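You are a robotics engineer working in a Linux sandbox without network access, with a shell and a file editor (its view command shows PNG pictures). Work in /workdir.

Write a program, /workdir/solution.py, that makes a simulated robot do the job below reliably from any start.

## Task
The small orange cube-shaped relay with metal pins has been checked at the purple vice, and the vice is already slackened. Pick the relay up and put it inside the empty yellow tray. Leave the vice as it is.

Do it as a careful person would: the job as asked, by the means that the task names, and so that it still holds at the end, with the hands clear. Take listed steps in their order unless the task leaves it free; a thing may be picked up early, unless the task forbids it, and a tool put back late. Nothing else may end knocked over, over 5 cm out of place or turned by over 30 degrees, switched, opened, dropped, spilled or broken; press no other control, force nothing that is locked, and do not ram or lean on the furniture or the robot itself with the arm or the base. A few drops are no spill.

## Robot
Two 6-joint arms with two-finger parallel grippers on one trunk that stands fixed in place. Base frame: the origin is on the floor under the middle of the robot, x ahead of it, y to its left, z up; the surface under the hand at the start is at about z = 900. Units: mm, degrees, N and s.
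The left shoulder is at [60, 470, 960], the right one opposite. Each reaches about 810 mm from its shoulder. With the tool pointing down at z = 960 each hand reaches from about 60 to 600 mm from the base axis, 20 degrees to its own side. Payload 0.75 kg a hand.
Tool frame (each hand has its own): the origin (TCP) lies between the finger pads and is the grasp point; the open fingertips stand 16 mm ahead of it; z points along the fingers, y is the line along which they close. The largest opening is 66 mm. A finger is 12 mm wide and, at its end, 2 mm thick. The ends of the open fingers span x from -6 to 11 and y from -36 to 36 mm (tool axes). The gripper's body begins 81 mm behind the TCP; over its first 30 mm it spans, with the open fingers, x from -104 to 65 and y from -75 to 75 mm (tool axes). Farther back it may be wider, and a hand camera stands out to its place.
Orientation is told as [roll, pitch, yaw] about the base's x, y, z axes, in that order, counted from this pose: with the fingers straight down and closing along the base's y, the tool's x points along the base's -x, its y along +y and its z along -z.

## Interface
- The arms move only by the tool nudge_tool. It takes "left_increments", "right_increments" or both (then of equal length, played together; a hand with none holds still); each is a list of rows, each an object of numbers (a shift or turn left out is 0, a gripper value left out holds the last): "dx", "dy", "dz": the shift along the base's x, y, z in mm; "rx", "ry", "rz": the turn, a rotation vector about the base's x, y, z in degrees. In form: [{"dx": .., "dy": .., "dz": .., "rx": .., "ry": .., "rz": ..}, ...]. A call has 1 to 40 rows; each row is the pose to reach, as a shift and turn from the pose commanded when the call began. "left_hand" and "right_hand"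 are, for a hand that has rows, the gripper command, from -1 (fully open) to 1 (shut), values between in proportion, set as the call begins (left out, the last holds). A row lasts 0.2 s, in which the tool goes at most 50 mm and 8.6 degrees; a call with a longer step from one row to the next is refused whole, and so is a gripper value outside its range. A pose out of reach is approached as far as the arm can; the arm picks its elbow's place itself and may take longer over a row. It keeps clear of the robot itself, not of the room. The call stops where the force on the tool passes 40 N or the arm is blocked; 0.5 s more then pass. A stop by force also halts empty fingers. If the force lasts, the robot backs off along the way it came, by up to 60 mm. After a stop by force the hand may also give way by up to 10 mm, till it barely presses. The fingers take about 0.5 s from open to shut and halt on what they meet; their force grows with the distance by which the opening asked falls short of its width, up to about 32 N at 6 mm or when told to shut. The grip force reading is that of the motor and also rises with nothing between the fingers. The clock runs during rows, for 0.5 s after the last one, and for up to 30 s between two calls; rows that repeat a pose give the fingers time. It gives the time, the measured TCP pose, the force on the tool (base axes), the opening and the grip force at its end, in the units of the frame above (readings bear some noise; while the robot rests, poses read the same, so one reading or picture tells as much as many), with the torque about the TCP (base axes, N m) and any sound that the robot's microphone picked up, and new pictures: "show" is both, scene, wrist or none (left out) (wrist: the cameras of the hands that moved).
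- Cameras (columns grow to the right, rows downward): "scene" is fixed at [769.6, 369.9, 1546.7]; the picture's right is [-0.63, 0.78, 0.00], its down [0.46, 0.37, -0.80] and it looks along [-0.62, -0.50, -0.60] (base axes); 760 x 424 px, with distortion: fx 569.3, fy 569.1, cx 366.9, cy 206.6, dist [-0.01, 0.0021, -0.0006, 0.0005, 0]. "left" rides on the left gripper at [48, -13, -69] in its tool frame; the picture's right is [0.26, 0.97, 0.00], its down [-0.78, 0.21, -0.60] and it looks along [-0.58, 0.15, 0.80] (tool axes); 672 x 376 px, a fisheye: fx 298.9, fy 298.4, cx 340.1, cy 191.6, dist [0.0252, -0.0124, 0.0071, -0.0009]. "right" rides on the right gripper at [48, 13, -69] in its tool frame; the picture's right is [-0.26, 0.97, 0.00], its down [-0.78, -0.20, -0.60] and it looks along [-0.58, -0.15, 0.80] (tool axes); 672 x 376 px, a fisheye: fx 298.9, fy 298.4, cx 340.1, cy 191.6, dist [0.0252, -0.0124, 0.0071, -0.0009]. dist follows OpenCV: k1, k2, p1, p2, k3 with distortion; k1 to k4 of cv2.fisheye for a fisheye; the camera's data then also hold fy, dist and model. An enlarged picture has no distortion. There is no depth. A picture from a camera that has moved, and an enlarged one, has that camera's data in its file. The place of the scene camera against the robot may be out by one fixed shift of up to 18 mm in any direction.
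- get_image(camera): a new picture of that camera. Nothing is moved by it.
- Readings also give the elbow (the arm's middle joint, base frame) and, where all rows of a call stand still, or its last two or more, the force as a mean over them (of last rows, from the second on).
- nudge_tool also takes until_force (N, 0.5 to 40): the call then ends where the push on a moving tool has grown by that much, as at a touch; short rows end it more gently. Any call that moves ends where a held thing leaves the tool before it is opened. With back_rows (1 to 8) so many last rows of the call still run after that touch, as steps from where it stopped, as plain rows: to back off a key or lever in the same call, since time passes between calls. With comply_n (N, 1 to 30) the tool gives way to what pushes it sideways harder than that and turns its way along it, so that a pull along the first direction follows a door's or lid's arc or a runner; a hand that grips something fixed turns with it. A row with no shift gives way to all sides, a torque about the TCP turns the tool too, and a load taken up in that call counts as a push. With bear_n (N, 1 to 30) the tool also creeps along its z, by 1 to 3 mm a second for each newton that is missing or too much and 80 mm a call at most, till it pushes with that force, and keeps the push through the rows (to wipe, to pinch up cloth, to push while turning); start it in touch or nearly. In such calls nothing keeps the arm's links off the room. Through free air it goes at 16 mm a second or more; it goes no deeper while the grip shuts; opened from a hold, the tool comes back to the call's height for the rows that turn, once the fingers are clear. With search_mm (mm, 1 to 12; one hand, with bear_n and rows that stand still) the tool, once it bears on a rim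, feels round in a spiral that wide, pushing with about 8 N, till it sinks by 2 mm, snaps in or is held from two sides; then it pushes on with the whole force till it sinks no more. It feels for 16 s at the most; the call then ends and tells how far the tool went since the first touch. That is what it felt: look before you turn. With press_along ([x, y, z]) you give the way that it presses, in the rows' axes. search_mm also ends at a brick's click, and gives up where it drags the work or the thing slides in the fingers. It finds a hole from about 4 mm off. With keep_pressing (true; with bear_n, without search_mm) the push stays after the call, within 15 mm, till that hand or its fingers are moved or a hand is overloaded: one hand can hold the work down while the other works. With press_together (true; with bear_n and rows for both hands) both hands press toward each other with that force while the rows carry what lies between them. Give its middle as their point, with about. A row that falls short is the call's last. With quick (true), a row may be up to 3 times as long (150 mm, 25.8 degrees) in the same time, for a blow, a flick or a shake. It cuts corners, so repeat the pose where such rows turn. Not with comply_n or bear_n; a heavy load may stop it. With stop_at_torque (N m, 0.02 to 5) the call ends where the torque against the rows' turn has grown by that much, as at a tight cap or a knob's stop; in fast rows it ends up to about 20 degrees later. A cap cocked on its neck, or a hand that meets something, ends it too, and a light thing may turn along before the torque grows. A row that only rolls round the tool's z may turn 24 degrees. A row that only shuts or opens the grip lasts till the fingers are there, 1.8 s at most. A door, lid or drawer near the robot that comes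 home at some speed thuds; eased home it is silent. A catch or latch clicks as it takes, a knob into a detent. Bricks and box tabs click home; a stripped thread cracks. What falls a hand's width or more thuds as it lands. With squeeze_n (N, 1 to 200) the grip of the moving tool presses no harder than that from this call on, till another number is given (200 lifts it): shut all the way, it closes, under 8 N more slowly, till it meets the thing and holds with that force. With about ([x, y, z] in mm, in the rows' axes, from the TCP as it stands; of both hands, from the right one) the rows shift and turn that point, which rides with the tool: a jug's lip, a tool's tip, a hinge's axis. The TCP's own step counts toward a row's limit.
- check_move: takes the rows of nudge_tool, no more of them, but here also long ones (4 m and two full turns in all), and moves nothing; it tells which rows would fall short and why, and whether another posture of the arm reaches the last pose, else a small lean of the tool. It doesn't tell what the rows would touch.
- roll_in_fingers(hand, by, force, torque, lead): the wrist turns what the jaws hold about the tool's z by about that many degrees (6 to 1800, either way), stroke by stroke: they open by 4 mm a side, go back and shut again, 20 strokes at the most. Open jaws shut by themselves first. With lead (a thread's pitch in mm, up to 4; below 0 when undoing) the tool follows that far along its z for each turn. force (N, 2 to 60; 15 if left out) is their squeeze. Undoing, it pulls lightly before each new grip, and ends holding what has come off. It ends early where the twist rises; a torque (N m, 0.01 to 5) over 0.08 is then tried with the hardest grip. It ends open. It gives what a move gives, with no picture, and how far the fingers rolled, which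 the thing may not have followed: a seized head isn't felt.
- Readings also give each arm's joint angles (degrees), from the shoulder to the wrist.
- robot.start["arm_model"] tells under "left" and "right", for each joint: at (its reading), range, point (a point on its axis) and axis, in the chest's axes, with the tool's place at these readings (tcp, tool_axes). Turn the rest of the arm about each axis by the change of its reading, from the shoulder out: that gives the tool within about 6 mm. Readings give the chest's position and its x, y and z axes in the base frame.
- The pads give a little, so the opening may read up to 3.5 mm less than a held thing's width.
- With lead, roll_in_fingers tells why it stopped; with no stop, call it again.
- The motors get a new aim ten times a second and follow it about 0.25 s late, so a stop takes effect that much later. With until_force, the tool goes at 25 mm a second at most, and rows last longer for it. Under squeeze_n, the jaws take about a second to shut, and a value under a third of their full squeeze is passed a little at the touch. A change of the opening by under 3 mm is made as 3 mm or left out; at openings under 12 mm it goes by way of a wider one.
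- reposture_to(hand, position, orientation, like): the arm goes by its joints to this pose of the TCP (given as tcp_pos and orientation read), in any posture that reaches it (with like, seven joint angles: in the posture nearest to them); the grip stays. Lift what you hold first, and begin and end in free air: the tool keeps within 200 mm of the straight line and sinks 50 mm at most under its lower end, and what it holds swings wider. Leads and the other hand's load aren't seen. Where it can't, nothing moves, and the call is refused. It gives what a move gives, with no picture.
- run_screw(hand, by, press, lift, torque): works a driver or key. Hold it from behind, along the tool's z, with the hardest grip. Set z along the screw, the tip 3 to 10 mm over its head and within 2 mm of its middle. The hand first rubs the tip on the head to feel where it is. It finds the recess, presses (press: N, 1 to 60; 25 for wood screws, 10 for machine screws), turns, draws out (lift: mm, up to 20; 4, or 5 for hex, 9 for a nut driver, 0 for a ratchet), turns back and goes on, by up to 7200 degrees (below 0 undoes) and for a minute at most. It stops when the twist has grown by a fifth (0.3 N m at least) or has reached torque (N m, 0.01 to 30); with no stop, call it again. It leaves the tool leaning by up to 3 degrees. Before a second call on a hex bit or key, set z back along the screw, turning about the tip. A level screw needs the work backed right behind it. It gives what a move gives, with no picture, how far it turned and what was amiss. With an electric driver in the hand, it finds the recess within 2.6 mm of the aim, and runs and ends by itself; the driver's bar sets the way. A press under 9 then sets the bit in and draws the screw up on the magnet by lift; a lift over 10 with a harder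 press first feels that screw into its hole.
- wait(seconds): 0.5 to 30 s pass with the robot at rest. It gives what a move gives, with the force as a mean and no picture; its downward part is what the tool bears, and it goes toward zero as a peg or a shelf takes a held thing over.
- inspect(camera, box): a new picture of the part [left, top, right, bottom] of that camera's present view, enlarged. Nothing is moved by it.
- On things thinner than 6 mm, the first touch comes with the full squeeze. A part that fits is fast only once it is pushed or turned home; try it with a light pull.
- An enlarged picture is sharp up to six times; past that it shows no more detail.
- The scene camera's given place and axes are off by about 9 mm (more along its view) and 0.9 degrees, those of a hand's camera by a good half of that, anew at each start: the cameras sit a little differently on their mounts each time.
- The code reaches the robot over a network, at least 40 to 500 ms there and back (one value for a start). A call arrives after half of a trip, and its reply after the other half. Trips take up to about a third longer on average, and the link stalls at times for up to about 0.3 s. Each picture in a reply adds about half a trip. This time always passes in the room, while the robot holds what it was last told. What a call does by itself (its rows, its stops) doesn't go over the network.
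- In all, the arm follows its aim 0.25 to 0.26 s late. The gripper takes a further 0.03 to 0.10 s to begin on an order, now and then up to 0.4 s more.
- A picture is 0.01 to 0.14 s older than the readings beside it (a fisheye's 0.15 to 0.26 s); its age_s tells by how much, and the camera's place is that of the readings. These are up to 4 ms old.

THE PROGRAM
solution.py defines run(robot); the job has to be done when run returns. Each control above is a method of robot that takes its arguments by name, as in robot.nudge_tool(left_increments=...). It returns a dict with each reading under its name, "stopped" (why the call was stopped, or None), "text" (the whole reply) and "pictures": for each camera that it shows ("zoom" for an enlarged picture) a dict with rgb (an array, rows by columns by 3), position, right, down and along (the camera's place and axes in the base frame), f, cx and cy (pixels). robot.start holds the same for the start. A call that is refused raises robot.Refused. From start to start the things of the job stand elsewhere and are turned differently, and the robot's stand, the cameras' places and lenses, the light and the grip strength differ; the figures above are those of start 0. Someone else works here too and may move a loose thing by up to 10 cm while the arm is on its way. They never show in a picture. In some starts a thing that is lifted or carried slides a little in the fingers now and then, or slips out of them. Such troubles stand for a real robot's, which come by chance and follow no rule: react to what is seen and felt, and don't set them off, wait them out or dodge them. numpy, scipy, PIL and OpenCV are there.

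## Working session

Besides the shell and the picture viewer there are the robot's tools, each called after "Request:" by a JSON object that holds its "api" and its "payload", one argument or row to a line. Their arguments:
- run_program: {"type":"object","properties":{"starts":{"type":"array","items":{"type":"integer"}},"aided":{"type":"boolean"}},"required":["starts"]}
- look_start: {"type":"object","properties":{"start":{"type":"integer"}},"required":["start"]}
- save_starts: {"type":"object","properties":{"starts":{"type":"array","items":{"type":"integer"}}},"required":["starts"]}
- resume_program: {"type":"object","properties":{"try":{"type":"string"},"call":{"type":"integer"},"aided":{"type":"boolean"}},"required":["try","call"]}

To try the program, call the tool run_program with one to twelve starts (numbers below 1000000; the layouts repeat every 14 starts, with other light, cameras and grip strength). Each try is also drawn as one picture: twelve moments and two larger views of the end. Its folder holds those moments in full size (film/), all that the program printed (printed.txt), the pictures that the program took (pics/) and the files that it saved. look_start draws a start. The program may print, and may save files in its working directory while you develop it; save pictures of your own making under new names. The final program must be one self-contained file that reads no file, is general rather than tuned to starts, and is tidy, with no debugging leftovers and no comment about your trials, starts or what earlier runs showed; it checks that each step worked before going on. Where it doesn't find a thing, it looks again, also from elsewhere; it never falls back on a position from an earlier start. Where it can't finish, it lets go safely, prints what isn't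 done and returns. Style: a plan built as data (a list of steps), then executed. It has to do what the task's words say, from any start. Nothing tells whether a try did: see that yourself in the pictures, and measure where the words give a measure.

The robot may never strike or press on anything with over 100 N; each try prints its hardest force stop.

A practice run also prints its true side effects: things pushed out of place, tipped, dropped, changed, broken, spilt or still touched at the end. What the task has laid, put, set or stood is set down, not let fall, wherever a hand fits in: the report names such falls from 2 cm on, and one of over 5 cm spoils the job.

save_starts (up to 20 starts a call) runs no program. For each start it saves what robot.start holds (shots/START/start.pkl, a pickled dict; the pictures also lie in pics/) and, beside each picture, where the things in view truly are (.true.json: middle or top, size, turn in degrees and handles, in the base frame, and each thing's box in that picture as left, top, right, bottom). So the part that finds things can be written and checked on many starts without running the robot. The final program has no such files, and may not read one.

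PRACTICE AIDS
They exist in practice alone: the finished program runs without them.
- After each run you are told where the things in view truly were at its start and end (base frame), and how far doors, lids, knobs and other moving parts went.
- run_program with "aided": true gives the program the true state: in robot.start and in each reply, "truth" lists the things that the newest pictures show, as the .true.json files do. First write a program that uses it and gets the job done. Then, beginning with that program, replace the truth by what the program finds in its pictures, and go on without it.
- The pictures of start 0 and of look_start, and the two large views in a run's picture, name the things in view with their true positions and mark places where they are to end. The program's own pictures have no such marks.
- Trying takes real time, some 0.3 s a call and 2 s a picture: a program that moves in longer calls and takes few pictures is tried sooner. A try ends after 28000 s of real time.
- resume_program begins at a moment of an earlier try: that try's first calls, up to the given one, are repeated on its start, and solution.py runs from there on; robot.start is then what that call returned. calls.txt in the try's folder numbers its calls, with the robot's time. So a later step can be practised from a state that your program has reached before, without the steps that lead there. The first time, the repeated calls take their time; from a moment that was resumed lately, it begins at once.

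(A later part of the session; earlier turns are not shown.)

Request:
{"api": "run_program", "payload": {
  "starts": [1008,1009,1010,1011,1012,1013,1014,1015,1016,1017,1018,1019]
}}

```text
start 1008: the program ran to its end; ended at 64 s after 35 calls; force stops 0; side effects: none; picture: runs/020_start1008/film.png
truly, at the start (base frame, mm): relay middle [282.0, 230.0, 1064.0], turned -90.0 degrees; yellow parts tray middle [402.0, -33.0, 918.0], turned -85.0 degrees; vice jaw middle [311.0, 225.0, 977.0], slid to 12.0 (shut 0.0, open 80.0); vice screw bar middle [200.0, 225.0, 952.0], turned to 720.0 degrees (shut 0.0, open 200.0); long screw middle [345.0, 357.0, 903.0], turned -32.0 degrees; bent steel pipe middle [345.0, 399.0, 909.0], turned -90.0 degrees; plastic plug middle [428.0, 349.0, 903.0], turned -90.0 degrees; steel pin middle [429.0, 383.0, 905.0], turned 7.0 degrees; wide tape roll middle [401.0, 493.0, 946.0], turned -90.0 degrees; rubber pad middle [524.0, 426.0, 908.0], turned -72.0 degrees; small pulley middle [595.0, 290.0, 910.0], turned -90.0 degrees; nail middle [591.0, 337.0, 902.0], turned 74.0 degrees; cracked cart bracket middle [630.0, -299.0, 919.0], turned -82.0 degrees
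truly, at the end (base frame, mm): relay middle [404.0, -33.0, 917.0], turned -163.0 degrees; yellow parts tray middle [402.0, -33.0, 918.0], turned -85.0 degrees; wide tape roll middle [401.0, 493.0, 946.0], turned -90.0 degrees; bent steel pipe middle [345.0, 399.0, 909.0], turned -90.0 degrees; vice jaw middle [311.0, 225.0, 977.0], slid to 12.0 (shut 0.0, open 80.0); long screw middle [345.0, 357.0, 903.0], turned -32.0 degrees; vice screw bar middle [200.0, 225.0, 952.0], turned to 720.0 degrees (shut 0.0, open 200.0); steel pin middle [429.0, 383.0, 905.0], turned 7.0 degrees; plastic plug middle [428.0, 349.0, 903.0], turned -90.0 degrees; tin can middle [499.0, 626.0, 967.0], turned -90.0 degrees; rubber pad middle [524.0, 426.0, 908.0], turned -72.0 degrees; thread die middle [344.0, 715.0, 904.0], turned -90.0 degrees; cracked cart bracket middle [630.0, -299.0, 919.0], turned -82.0 degrees
truly, parts that move: vice jaw slides from 0 (shut) to 80 (open) mm: 12 at the start, 12 to 12 on the way, 12 at the end; vice screw bar turns from 0 (shut) to 200 (open) degrees: 720 at the start, 720 to 720 on the way, 720 at the end
move the free hand aside
close in on the relay
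grip the relay
lift the relay
look at the tray
bring the relay over the tray
set the relay down
let go
clear the left hand away
clear the right hand away
see that the relay lies in the tray
Done: the relay lies in the yellow tray.

start 1009: the program ran to its end; ended at 75 s after 40 calls; force stops 0; side effects: none; picture: runs/020_start1009/film.png
truly, at the start (base frame, mm): relay middle [232.0, 180.0, 1064.0], turned -90.0 degrees; yellow parts tray middle [360.0, -34.0, 918.0], turned 11.0 degrees; vice jaw middle [261.0, 175.0, 977.0], slid to 12.0 (shut 0.0, open 80.0); long screw middle [295.0, 307.0, 903.0], turned -32.0 degrees; bent steel pipe middle [295.0, 349.0, 909.0], turned -90.0 degrees; plastic plug middle [378.0, 299.0, 903.0], turned -90.0 degrees; wide tape roll middle [351.0, 443.0, 946.0], turned -90.0 degrees; steel pin middle [379.0, 333.0, 905.0], turned 7.0 degrees; vice screw bar middle [150.0, 175.0, 952.0], turned to 720.0 degrees (shut 0.0, open 200.0); rubber pad middle [474.0, 376.0, 908.0], turned -72.0 degrees; small pulley middle [545.0, 240.0, 910.0], turned -90.0 degrees; nail middle [541.0, 287.0, 902.0], turned 74.0 degrees; plastic pipe stub middle [576.0, 328.0, 910.0], turned -106.0 degrees; tin can middle [449.0, 576.0, 967.0], turned -90.0 degrees; cracked cart bracket middle [580.0, -349.0, 919.0], turned -82.0 degrees; ball bearing middle [610.0, 228.0, 906.0], turned -90.0 degrees
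truly, at the end (base frame, mm): relay middle [366.0, -50.0, 917.0], turned -167.0 degrees; yellow parts tray middle [360.0, -34.0, 918.0], turned 11.0 degrees; wide tape roll middle [351.0, 443.0, 946.0], turned -90.0 degrees; bent steel pipe middle [295.0, 349.0, 909.0], turned -90.0 degrees; long screw middle [295.0, 307.0, 903.0], turned -32.0 degrees; steel pin middle [379.0, 333.0, 905.0], turned 7.0 degrees; tin can middle [449.0, 576.0, 967.0], turned -90.0 degrees; vice jaw middle [261.0, 175.0, 977.0], slid to 12.0 (shut 0.0, open 80.0); plastic plug middle [378.0, 299.0, 903.0], turned -90.0 degrees; rubber pad middle [474.0, 376.0, 908.0], turned -72.0 degrees; vice screw bar middle [150.0, 175.0, 952.0], turned to 720.0 degrees (shut 0.0, open 200.0); cracked cart bracket middle [580.0, -349.0, 919.0], turned -82.0 degrees; pump oil can middle [633.0, 474.0, 954.0], turned 48.0 degrees; wood offcut middle [566.0, 518.0, 914.0], turned 48.0 degrees; nail middle [541.0, 287.0, 902.0], turned 74.0 degrees; plastic pipe stub middle [576.0, 328.0, 910.0], turned -106.0 degrees
truly, parts that move: vice jaw slides from 0 (shut) to 80 (open) mm: 12 at the start, 12 to 12 on the way, 12 at the end; vice screw bar turns from 0 (shut) to 200 (open) degrees: 720 at the start, 720 to 720 on the way, 720 at the end
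move the free hand aside
close in on the relay
grip the relay
lift the relay
look at the tray
bring the relay over the tray
set the relay down
let go
clear the left hand away
clear the right hand away
see that the relay lies in the tray
Done: the relay lies in the yellow tray.

start 1010: the program ran to its end; ended at 70 s after 36 calls; force stops 0; side effects: none; picture: runs/020_start1010/film.png
truly, at the start (base frame, mm): relay middle [282.0, 230.0, 1064.0], turned -90.0 degrees; yellow parts tray middle [366.0, -98.0, 918.0], turned -9.0 degrees; vice jaw middle [311.0, 225.0, 977.0], slid to 12.0 (shut 0.0, open 80.0); vice screw bar middle [200.0, 225.0, 952.0], turned to 720.0 degrees (shut 0.0, open 200.0); long screw middle [345.0, 357.0, 903.0], turned -32.0 degrees; bent steel pipe middle [345.0, 399.0, 909.0], turned -90.0 degrees; plastic plug middle [428.0, 349.0, 903.0], turned -90.0 degrees; wide tape roll middle [401.0, 493.0, 946.0], turned -90.0 degrees; small pulley middle [595.0, 290.0, 910.0], turned -90.0 degrees; rubber pad middle [524.0, 426.0, 908.0], turned -72.0 degrees; cracked cart bracket middle [630.0, -299.0, 919.0], turned -82.0 degrees
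truly, at the end (base frame, mm): relay middle [387.0, -85.0, 917.0], turned -148.0 degrees; yellow parts tray middle [366.0, -97.0, 918.0], turned -9.0 degrees; wide tape roll middle [401.0, 493.0, 946.0], turned -90.0 degrees; bent steel pipe middle [345.0, 399.0, 909.0], turned -90.0 degrees; vice jaw middle [311.0, 225.0, 977.0], slid to 12.0 (shut 0.0, open 80.0); long screw middle [345.0, 357.0, 903.0], turned -32.0 degrees; vice screw bar middle [200.0, 225.0, 952.0], turned to 720.0 degrees (shut 0.0, open 200.0); cracked cart bracket middle [630.0, -299.0, 919.0], turned -82.0 degrees
truly, parts that move: vice jaw slides from 0 (shut) to 80 (open) mm: 12 at the start, 12 to 12 on the way, 12 at the end; vice screw bar turns from 0 (shut) to 200 (open) degrees: 720 at the start, 720 to 720 on the way, 720 at the end
move the free hand aside
close in on the relay
grip the relay
lift the relay
look at the tray
bring the relay over the tray
set the relay down
let go
clear the left hand away
clear the right hand away
see that the relay lies in the tray
Done: the relay lies in the yellow tray.

start 1011: the program ran to its end; ended at 116 s after 51 calls; force stops 0; side effects: none; picture: runs/020_start1011/film.png
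truly, at the start (base frame, mm): relay middle [432.0, 180.0, 1064.0], turned -90.0 degrees; yellow parts tray middle [532.0, -30.0, 918.0], turned 138.0 degrees; vice screw bar middle [350.0, 175.0, 952.0], turned to 720.0 degrees (shut 0.0, open 200.0); vice jaw middle [461.0, 175.0, 977.0], slid to 12.0 (shut 0.0, open 80.0); long screw middle [495.0, 307.0, 903.0], turned -32.0 degrees; bent steel pipe middle [495.0, 349.0, 909.0], turned -90.0 degrees
truly, at the end (base frame, mm): relay middle [504.0, -55.0, 922.0], turned -136.0 degrees; yellow parts tray middle [532.0, -30.0, 918.0], turned 138.0 degrees; vice screw bar middle [350.0, 175.0, 952.0], turned to 720.0 degrees (shut 0.0, open 200.0); vice jaw middle [461.0, 175.0, 977.0], slid to 12.0 (shut 0.0, open 80.0)
truly, parts that move: vice screw bar turns from 0 (shut) to 200 (open) degrees: 720 at the start, 720 to 720 on the way, 720 at the end; vice jaw slides from 0 (shut) to 80 (open) mm: 12 at the start, 12 to 12 on the way, 12 at the end
move the free hand aside
close in on the relay
grip the relay
lift the relay
hold the relay out to the other hand
close in with the other hand
take the relay over
let go with the first hand
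clear the first hand away
look at the tray
bring the relay over the tray
set the relay down
let go
clear the left hand away
clear the right hand away
see that the relay lies in the tray
Done: the relay lies in the yellow tray.

start 1012: the program ran to its end; ended at 126 s after 56 calls; force stops 0; side effects: none; picture: runs/020_start1012/film.png
truly, at the start (base frame, mm): relay middle [482.0, 30.0, 1064.0], turned -90.0 degrees; yellow parts tray middle [595.0, -257.0, 918.0], turned -65.0 degrees; vice screw bar middle [400.0, 25.0, 952.0], turned to 720.0 degrees (shut 0.0, open 200.0); vice jaw middle [511.0, 25.0, 977.0], slid to 12.0 (shut 0.0, open 80.0); thread die middle [544.0, 515.0, 904.0], turned -90.0 degrees; drill bit middle [506.0, 630.0, 902.0], turned 6.0 degrees; drill bit middle [504.0, 636.0, 902.0], turned 6.0 degrees; drill bit middle [503.0, 643.0, 902.0], turned 6.0 degrees; drill bit middle [502.0, 650.0, 902.0], turned 6.0 degrees; tap wrench middle [587.0, 512.0, 919.0], turned -60.0 degrees; drill bit middle [501.0, 656.0, 902.0], turned 6.0 degrees; drill bit middle [500.0, 663.0, 902.0], turned 6.0 degrees; drill bit middle [498.0, 669.0, 902.0], turned 6.0 degrees; plastic offcut middle [560.0, 631.0, 902.0], turned -122.0 degrees; wide tape roll middle [601.0, 293.0, 946.0], turned -90.0 degrees; bent steel pipe middle [545.0, 199.0, 909.0], turned -90.0 degrees
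truly, at the end (base frame, mm): relay middle [591.0, -256.0, 922.0], turned -162.0 degrees; yellow parts tray middle [595.0, -257.0, 918.0], turned -65.0 degrees; thread die middle [544.0, 515.0, 904.0], turned -90.0 degrees; drill bit middle [506.0, 630.0, 902.0], turned 6.0 degrees; drill bit middle [504.0, 636.0, 902.0], turned 6.0 degrees; drill bit middle [503.0, 643.0, 902.0], turned 6.0 degrees
truly, parts that move: vice screw bar turns from 0 (shut) to 200 (open) degrees: 720 at the start, 720 to 720 on the way, 720 at the end; vice jaw slides from 0 (shut) to 80 (open) mm: 12 at the start, 12 to 12 on the way, 12 at the end
move the free hand aside
close in on the relay
grip the relay
lift the relay
hold the relay out to the other hand
close in with the other hand
take the relay over
let go with the first hand
clear the first hand away
look at the tray
bring the relay over the tray
set the relay down
let go
clear the left hand away
clear the right hand away
see that the relay lies in the tray
Done: the relay lies in the yellow tray.

start 1013: the program ran to its end; ended at 74 s after 36 calls; force stops 0; side effects: none; picture: runs/020_start1013/film.png
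truly, at the start (base frame, mm): relay middle [382.0, 630.0, 1064.0], turned -90.0 degrees; yellow parts tray middle [477.0, 342.0, 918.0], turned -82.0 degrees; vice screw bar middle [300.0, 625.0, 952.0], turned to 720.0 degrees (shut 0.0, open 200.0); vice jaw middle [411.0, 625.0, 977.0], slid to 12.0 (shut 0.0, open 80.0)
truly, at the end (base frame, mm): relay middle [466.0, 331.0, 917.0], turned -93.0 degrees; yellow parts tray middle [477.0, 342.0, 918.0], turned -81.0 degrees; vice screw bar middle [300.0, 625.0, 952.0], turned to 720.0 degrees (shut 0.0, open 200.0); vice jaw middle [411.0, 625.0, 977.0], slid to 12.0 (shut 0.0, open 80.0)
truly, parts that move: vice screw bar turns from 0 (shut) to 200 (open) degrees: 720 at the start, 720 to 720 on the way, 720 at the end; vice jaw slides from 0 (shut) to 80 (open) mm: 12 at the start, 12 to 12 on the way, 12 at the end
move the free hand aside
close in on the relay
grip the relay
lift the relay
look at the tray
bring the relay over the tray
set the relay down
let go
clear the left hand away
clear the right hand away
see that the relay lies in the tray
Done: the relay lies in the yellow tray.

start 1014: the program ran to its end; ended at 107 s after 52 calls; force stops 0; side effects: none; picture: runs/020_start1014/film.png
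truly, at the start (base frame, mm): relay middle [232.0, 80.0, 1064.0], turned -90.0 degrees; yellow parts tray middle [352.0, -130.0, 918.0], turned -172.0 degrees; tin can middle [449.0, 476.0, 967.0], turned -90.0 degrees; wide tape roll middle [351.0, 343.0, 946.0], turned -90.0 degrees; tap wrench middle [337.0, 562.0, 919.0], turned -60.0 degrees; welding rod stub middle [459.0, 477.0, 942.0], turned -85.0 degrees; thread die middle [294.0, 565.0, 904.0], turned -90.0 degrees; vice jaw middle [261.0, 75.0, 977.0], slid to 12.0 (shut 0.0, open 80.0); steel shim middle [436.0, 580.0, 901.0], turned -66.0 degrees; vice screw bar middle [150.0, 75.0, 952.0], turned to 720.0 degrees (shut 0.0, open 200.0); white filler rod middle [480.0, 550.0, 904.0], turned 13.0 degrees; plastic offcut middle [310.0, 681.0, 902.0], turned -122.0 degrees; bent steel pipe middle [295.0, 249.0, 909.0], turned -90.0 degrees; drill bit middle [256.0, 680.0, 902.0], turned 6.0 degrees; drill bit middle [254.0, 686.0, 902.0], turned 6.0 degrees; hex nut middle [361.0, 698.0, 909.0], turned 17.0 degrees
truly, at the end (base frame, mm): relay middle [348.0, -121.0, 922.0], turned -129.0 degrees; yellow parts tray middle [352.0, -130.0, 918.0], turned -172.0 degrees; wide tape roll middle [351.0, 343.0, 946.0], turned -90.0 degrees; tap wrench middle [337.0, 562.0, 919.0], turned -60.0 degrees; tin can middle [449.0, 476.0, 967.0], turned -90.0 degrees; thread die middle [294.0, 565.0, 904.0], turned -90.0 degrees; bent steel pipe middle [295.0, 249.0, 909.0], turned -90.0 degrees; drill bit middle [256.0, 680.0, 902.0], turned 6.0 degrees; long screw middle [295.0, 207.0, 903.0], turned -32.0 degrees; drill bit middle [254.0, 686.0, 902.0], turned 6.0 degrees; plastic offcut middle [310.0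, 681.0, 902.0], turned -122.0 degrees; drill bit middle [253.0, 693.0, 902.0], turned 6.0 degrees; steel pin middle [379.0, 233.0, 905.0], turned 7.0 degrees; drill bit middle [252.0, 700.0, 902.0], turned 6.0 degrees; white filler rod middle [480.0, 550.0, 904.0], turned 13.0 degrees; drill bit middle [251.0, 706.0, 902.0], turned 6.0 degrees
truly, parts that move: vice jaw slides from 0 (shut) to 80 (open) mm: 12 at the start, 12 to 12 on the way, 12 at the end; vice screw bar turns from 0 (shut) to 200 (open) degrees: 720 at the start, 720 to 720 on the way, 720 at the end
move the free hand aside
close in on the relay
grip the relay
lift the relay
hold the relay out to the other hand
close in with the other hand
take the relay over
let go with the first hand
clear the first hand away
look at the tray
bring the relay over the tray
set the relay down
let go
clear the left hand away
clear the right hand away
see that the relay lies in the tray
Done: the relay lies in the yellow tray.

start 1015: the program ran to its end; ended at 104 s after 49 calls; force stops 0; side effects: none; picture: runs/020_start1015/film.png
truly, at the start (base frame, mm): relay middle [482.0, 130.0, 1064.0], turned -90.0 degrees; yellow parts tray middle [556.0, -90.0, 918.0], turned 20.0 degrees; vice screw bar middle [400.0, 125.0, 952.0], turned to 720.0 degrees (shut 0.0, open 200.0); vice jaw middle [511.0, 125.0, 977.0], slid to 12.0 (shut 0.0, open 80.0); long screw middle [545.0, 257.0, 903.0], turned -32.0 degrees; bent steel pipe middle [545.0, 299.0, 909.0], turned -90.0 degrees; plastic plug middle [628.0, 249.0, 903.0], turned -90.0 degrees; wide tape roll middle [601.0, 393.0, 946.0], turned -90.0 degrees; steel pin middle [629.0, 283.0, 905.0], turned 7.0 degrees
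truly, at the end (base frame, mm): relay middle [557.0, -114.0, 922.0], turned -147.0 degrees; yellow parts tray middle [556.0, -90.0, 918.0], turned 20.0 degrees; vice screw bar middle [400.0, 125.0, 952.0], turned to 720.0 degrees (shut 0.0, open 200.0); wide tape roll middle [601.0, 393.0, 946.0], turned -90.0 degrees; bent steel pipe middle [545.0, 299.0, 909.0], turned -90.0 degrees
truly, parts that move: vice screw bar turns from 0 (shut) to 200 (open) degrees: 720 at the start, 720 to 720 on the way, 720 at the end; vice jaw slides from 0 (shut) to 80 (open) mm: 12 at the start, 12 to 12 on the way, 12 at the end
move the free hand aside
close in on the relay
grip the relay
lift the relay
hold the relay out to the other hand
close in with the other hand
take the relay over
let go with the first hand
clear the first hand away
look at the tray
bring the relay over the tray
set the relay down
let go
clear the left hand away
clear the right hand away
see that the relay lies in the tray
Done: the relay lies in the yellow tray.

start 1016: the program ran to its end; ended at 120 s after 52 calls; force stops 0; side effects: none; picture: runs/020_start1016/film.png
truly, at the start (base frame, mm): relay middle [382.0, 130.0, 1064.0], turned -90.0 degrees; yellow parts tray middle [444.0, -93.0, 918.0], turned 91.0 degrees; vice screw bar middle [300.0, 125.0, 952.0], turned to 720.0 degrees (shut 0.0, open 200.0); drill bit middle [406.0, 730.0, 902.0], turned 6.0 degrees; drill bit middle [404.0, 736.0, 902.0], turned 6.0 degrees; drill bit middle [403.0, 743.0, 902.0], turned 6.0 degrees; drill bit middle [402.0, 750.0, 902.0], turned 6.0 degrees; drill bit middle [401.0, 756.0, 902.0], turned 6.0 degrees; drill bit middle [400.0, 763.0, 902.0], turned 6.0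 degrees; drill bit middle [398.0, 769.0, 902.0], turned 6.0 degrees; vice jaw middle [411.0, 125.0, 977.0], slid to 12.0 (shut 0.0, open 80.0); thread die middle [444.0, 615.0, 904.0], turned -90.0 degrees; plastic offcut middle [460.0, 731.0, 902.0], turned -122.0 degrees; tap wrench middle [487.0, 612.0, 919.0], turned -60.0 degrees; hex nut middle [511.0, 748.0, 909.0], turned 17.0 degrees; shallow tin middle [520.0, 756.0, 915.0], turned -90.0 degrees
truly, at the end (base frame, mm): relay middle [435.0, -94.0, 922.0], turned -139.0 degrees; yellow parts tray middle [444.0, -93.0, 918.0], turned 91.0 degrees; wide tape roll middle [501.0, 393.0, 946.0], turned -90.0 degrees; bent steel pipe middle [445.0, 299.0, 909.0], turned -90.0 degrees; thread die middle [444.0, 615.0, 904.0], turned -90.0 degrees; tap wrench middle [487.0, 612.0, 919.0], turned -60.0 degrees; long screw middle [445.0, 257.0, 903.0], turned -32.0 degrees; vice screw bar middle [300.0, 125.0, 952.0], turned to 720.0 degrees (shut 0.0, open 200.0); vice jaw middle [411.0, 125.0, 977.0], slid to 12.0 (shut 0.0, open 80.0); tin can middle [599.0, 526.0, 967.0], turned -90.0 degrees; drill bit middle [406.0, 730.0, 902.0], turned 6.0 degrees; drill bit middle [404.0, 736.0, 902.0], turned 6.0 degrees; steel pin middle [529.0, 283.0, 905.0], turned 7.0 degrees; drill bit middle [403.0, 743.0, 902.0], turned 6.0 degrees; drill bit middle [402.0, 750.0, 902.0], turned 6.0 degrees
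truly, parts that move: vice screw bar turns from 0 (shut) to 200 (open) degrees: 720 at the start, 720 to 720 on the way, 720 at the end; vice jaw slides from 0 (shut) to 80 (open) mm: 12 at the start, 12 to 12 on the way, 12 at the end
move the free hand aside
close in on the relay
grip the relay
lift the relay
hold the relay out to the other hand
close in with the other hand
take the relay over
let go with the first hand
clear the first hand away
look at the tray
bring the relay over the tray
set the relay down
let go
clear the left hand away
clear the right hand away
see that the relay lies in the tray
Done: the relay lies in the yellow tray.

start 1017: the program ran to its end; ended at 99 s after 60 calls; force stops 0; side effects: none; picture: runs/020_start1017/film.png
truly, at the start (base frame, mm): relay middle [432.0, 580.0, 1064.0], turned -90.0 degrees; yellow parts tray middle [514.0, 390.0, 918.0], turned 19.0 degrees; vice screw bar middle [350.0, 575.0, 952.0], turned to 720.0 degrees (shut 0.0, open 200.0); vice jaw middle [461.0, 575.0, 977.0], slid to 12.0 (shut 0.0, open 80.0); bent steel pipe middle [495.0, 749.0, 909.0], turned -90.0 degrees; long screw middle [495.0, 707.0, 903.0], turned -32.0 degrees
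truly, at the end (base frame, mm): relay middle [511.0, 392.0, 917.0], turned -77.0 degrees; yellow parts tray middle [514.0, 390.0, 918.0], turned 19.0 degrees; vice screw bar middle [350.0, 575.0, 952.0], turned to 720.0 degrees (shut 0.0, open 200.0); vice jaw middle [461.0, 575.0, 977.0], slid to 12.0 (shut 0.0, open 80.0)
truly, parts that move: vice screw bar turns from 0 (shut) to 200 (open) degrees: 720 at the start, 720 to 720 on the way, 720 at the end; vice jaw slides from 0 (shut) to 80 (open) mm: 12 at the start, 12 to 12 on the way, 12 at the end
move the free hand aside
close in on the relay
grip the relay
lift the relay
Setback: the relay slid in the fingers and was put back
move the free hand aside
close in on the relay
grip the relay
lift the relay
look at the tray
bring the relay over the tray
set the relay down
let go
clear the left hand away
clear the right hand away
see that the relay lies in the tray
Done: the relay lies in the yellow tray.

start 1018: the program ran to its end; ended at 71 s after 35 calls; force stops 0; side effects: none; picture: runs/020_start1018/film.png
truly, at the start (base frame, mm): relay middle [332.0, 180.0, 1064.0], turned -90.0 degrees; yellow parts tray middle [427.0, -122.0, 918.0], turned 55.0 degrees; vice screw bar middle [250.0, 175.0, 952.0], turned to 720.0 degrees (shut 0.0, open 200.0); vice jaw middle [361.0, 175.0, 977.0], slid to 12.0 (shut 0.0, open 80.0); long screw middle [395.0, 307.0, 903.0], turned -32.0 degrees; bent steel pipe middle [395.0, 349.0, 909.0], turned -90.0 degrees; plastic plug middle [478.0, 299.0, 903.0], turned -90.0 degrees; steel pin middle [479.0, 333.0, 905.0], turned 7.0 degrees; wide tape roll middle [451.0, 443.0, 946.0], turned -90.0 degrees
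truly, at the end (base frame, mm): relay middle [427.0, -120.0, 917.0], turned -125.0 degrees; yellow parts tray middle [427.0, -122.0, 918.0], turned 55.0 degrees; wide tape roll middle [451.0, 443.0, 946.0], turned -90.0 degrees; bent steel pipe middle [395.0, 349.0, 909.0], turned -90.0 degrees; long screw middle [395.0, 307.0, 903.0], turned -32.0 degrees; vice screw bar middle [250.0, 175.0, 952.0], turned to 720.0 degrees (shut 0.0, open 200.0); vice jaw middle [361.0, 175.0, 977.0], slid to 12.0 (shut 0.0, open 80.0); steel pin middle [479.0, 333.0, 905.0], turned 7.0 degrees; thread die middle [394.0, 665.0, 904.0], turned -90.0 degrees; tap wrench middle [437.0, 662.0, 919.0], turned -60.0 degrees; plastic plug middle [478.0, 299.0, 903.0], turned -90.0 degrees; tin can middle [549.0, 576.0, 967.0], turned -90.0 degrees; rubber pad middle [574.0, 376.0, 908.0], turned -72.0 degrees
truly, parts that move: vice screw bar turns from 0 (shut) to 200 (open) degrees: 720 at the start, 720 to 720 on the way, 720 at the end; vice jaw slides from 0 (shut) to 80 (open) mm: 12 at the start, 12 to 12 on the way, 12 at the end
move the free hand aside
close in on the relay
grip the relay
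lift the relay
look at the tray
bring the relay over the tray
set the relay down
let go
clear the left hand away
clear the right hand away
see that the relay lies in the tray
Done: the relay lies in the yellow tray.

start 1019: the program ran to its end; ended at 98 s after 54 calls; force stops 0; side effects: none; picture: runs/020_start1019/film.png
truly, at the start (base frame, mm): relay middle [332.0, 180.0, 1064.0], turned -90.0 degrees; yellow parts tray middle [452.0, -132.0, 918.0], turned -45.0 degrees; vice screw bar middle [250.0, 175.0, 952.0], turned to 720.0 degrees (shut 0.0, open 200.0); vice jaw middle [361.0, 175.0, 977.0], slid to 12.0 (shut 0.0, open 80.0); long screw middle [395.0, 307.0, 903.0], turned -32.0 degrees; bent steel pipe middle [395.0, 349.0, 909.0], turned -90.0 degrees; plastic plug middle [478.0, 299.0, 903.0], turned -90.0 degrees; steel pin middle [479.0, 333.0, 905.0], turned 7.0 degrees; wide tape roll middle [451.0, 443.0, 946.0], turned -90.0 degrees
truly, at the end (base frame, mm): relay middle [462.0, -126.0, 922.0], turned -141.0 degrees; yellow parts tray middle [452.0, -132.0, 918.0], turned -45.0 degrees; wide tape roll middle [451.0, 443.0, 946.0], turned -90.0 degrees; bent steel pipe middle [395.0, 349.0, 909.0], turned -90.0 degrees; long screw middle [395.0, 307.0, 903.0], turned -32.0 degrees; vice screw bar middle [250.0, 175.0, 952.0], turned to 720.0 degrees (shut 0.0, open 200.0); vice jaw middle [361.0, 175.0, 977.0], slid to 12.0 (shut 0.0, open 80.0); steel pin middle [479.0, 333.0, 905.0], turned 7.0 degrees; thread die middle [394.0, 665.0, 904.0], turned -90.0 degrees; tap wrench middle [437.0, 662.0, 919.0], turned -60.0 degrees; plastic plug middle [478.0, 299.0, 903.0], turned -90.0 degrees;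 tin can middle [549.0, 576.0, 967.0], turned -90.0 degrees; rubber pad middle [574.0, 376.0, 908.0], turned -72.0 degrees
truly, parts that move: vice screw bar turns from 0 (shut) to 200 (open) degrees: 720 at the start, 720 to 720 on the way, 720 at the end; vice jaw slides from 0 (shut) to 80 (open) mm: 12 at the start, 12 to 12 on the way, 12 at the end
move the free hand aside
close in on the relay
grip the relay
lift the relay
hold the relay out to the other hand
close in with the other hand
take the relay over
let go with the first hand
clear the first hand away
look at the tray
bring the relay over the tray
set the relay down
let go
clear the left hand away
clear the right hand away
see that the relay lies in the tray
Done: the relay lies in the yellow tray.
```

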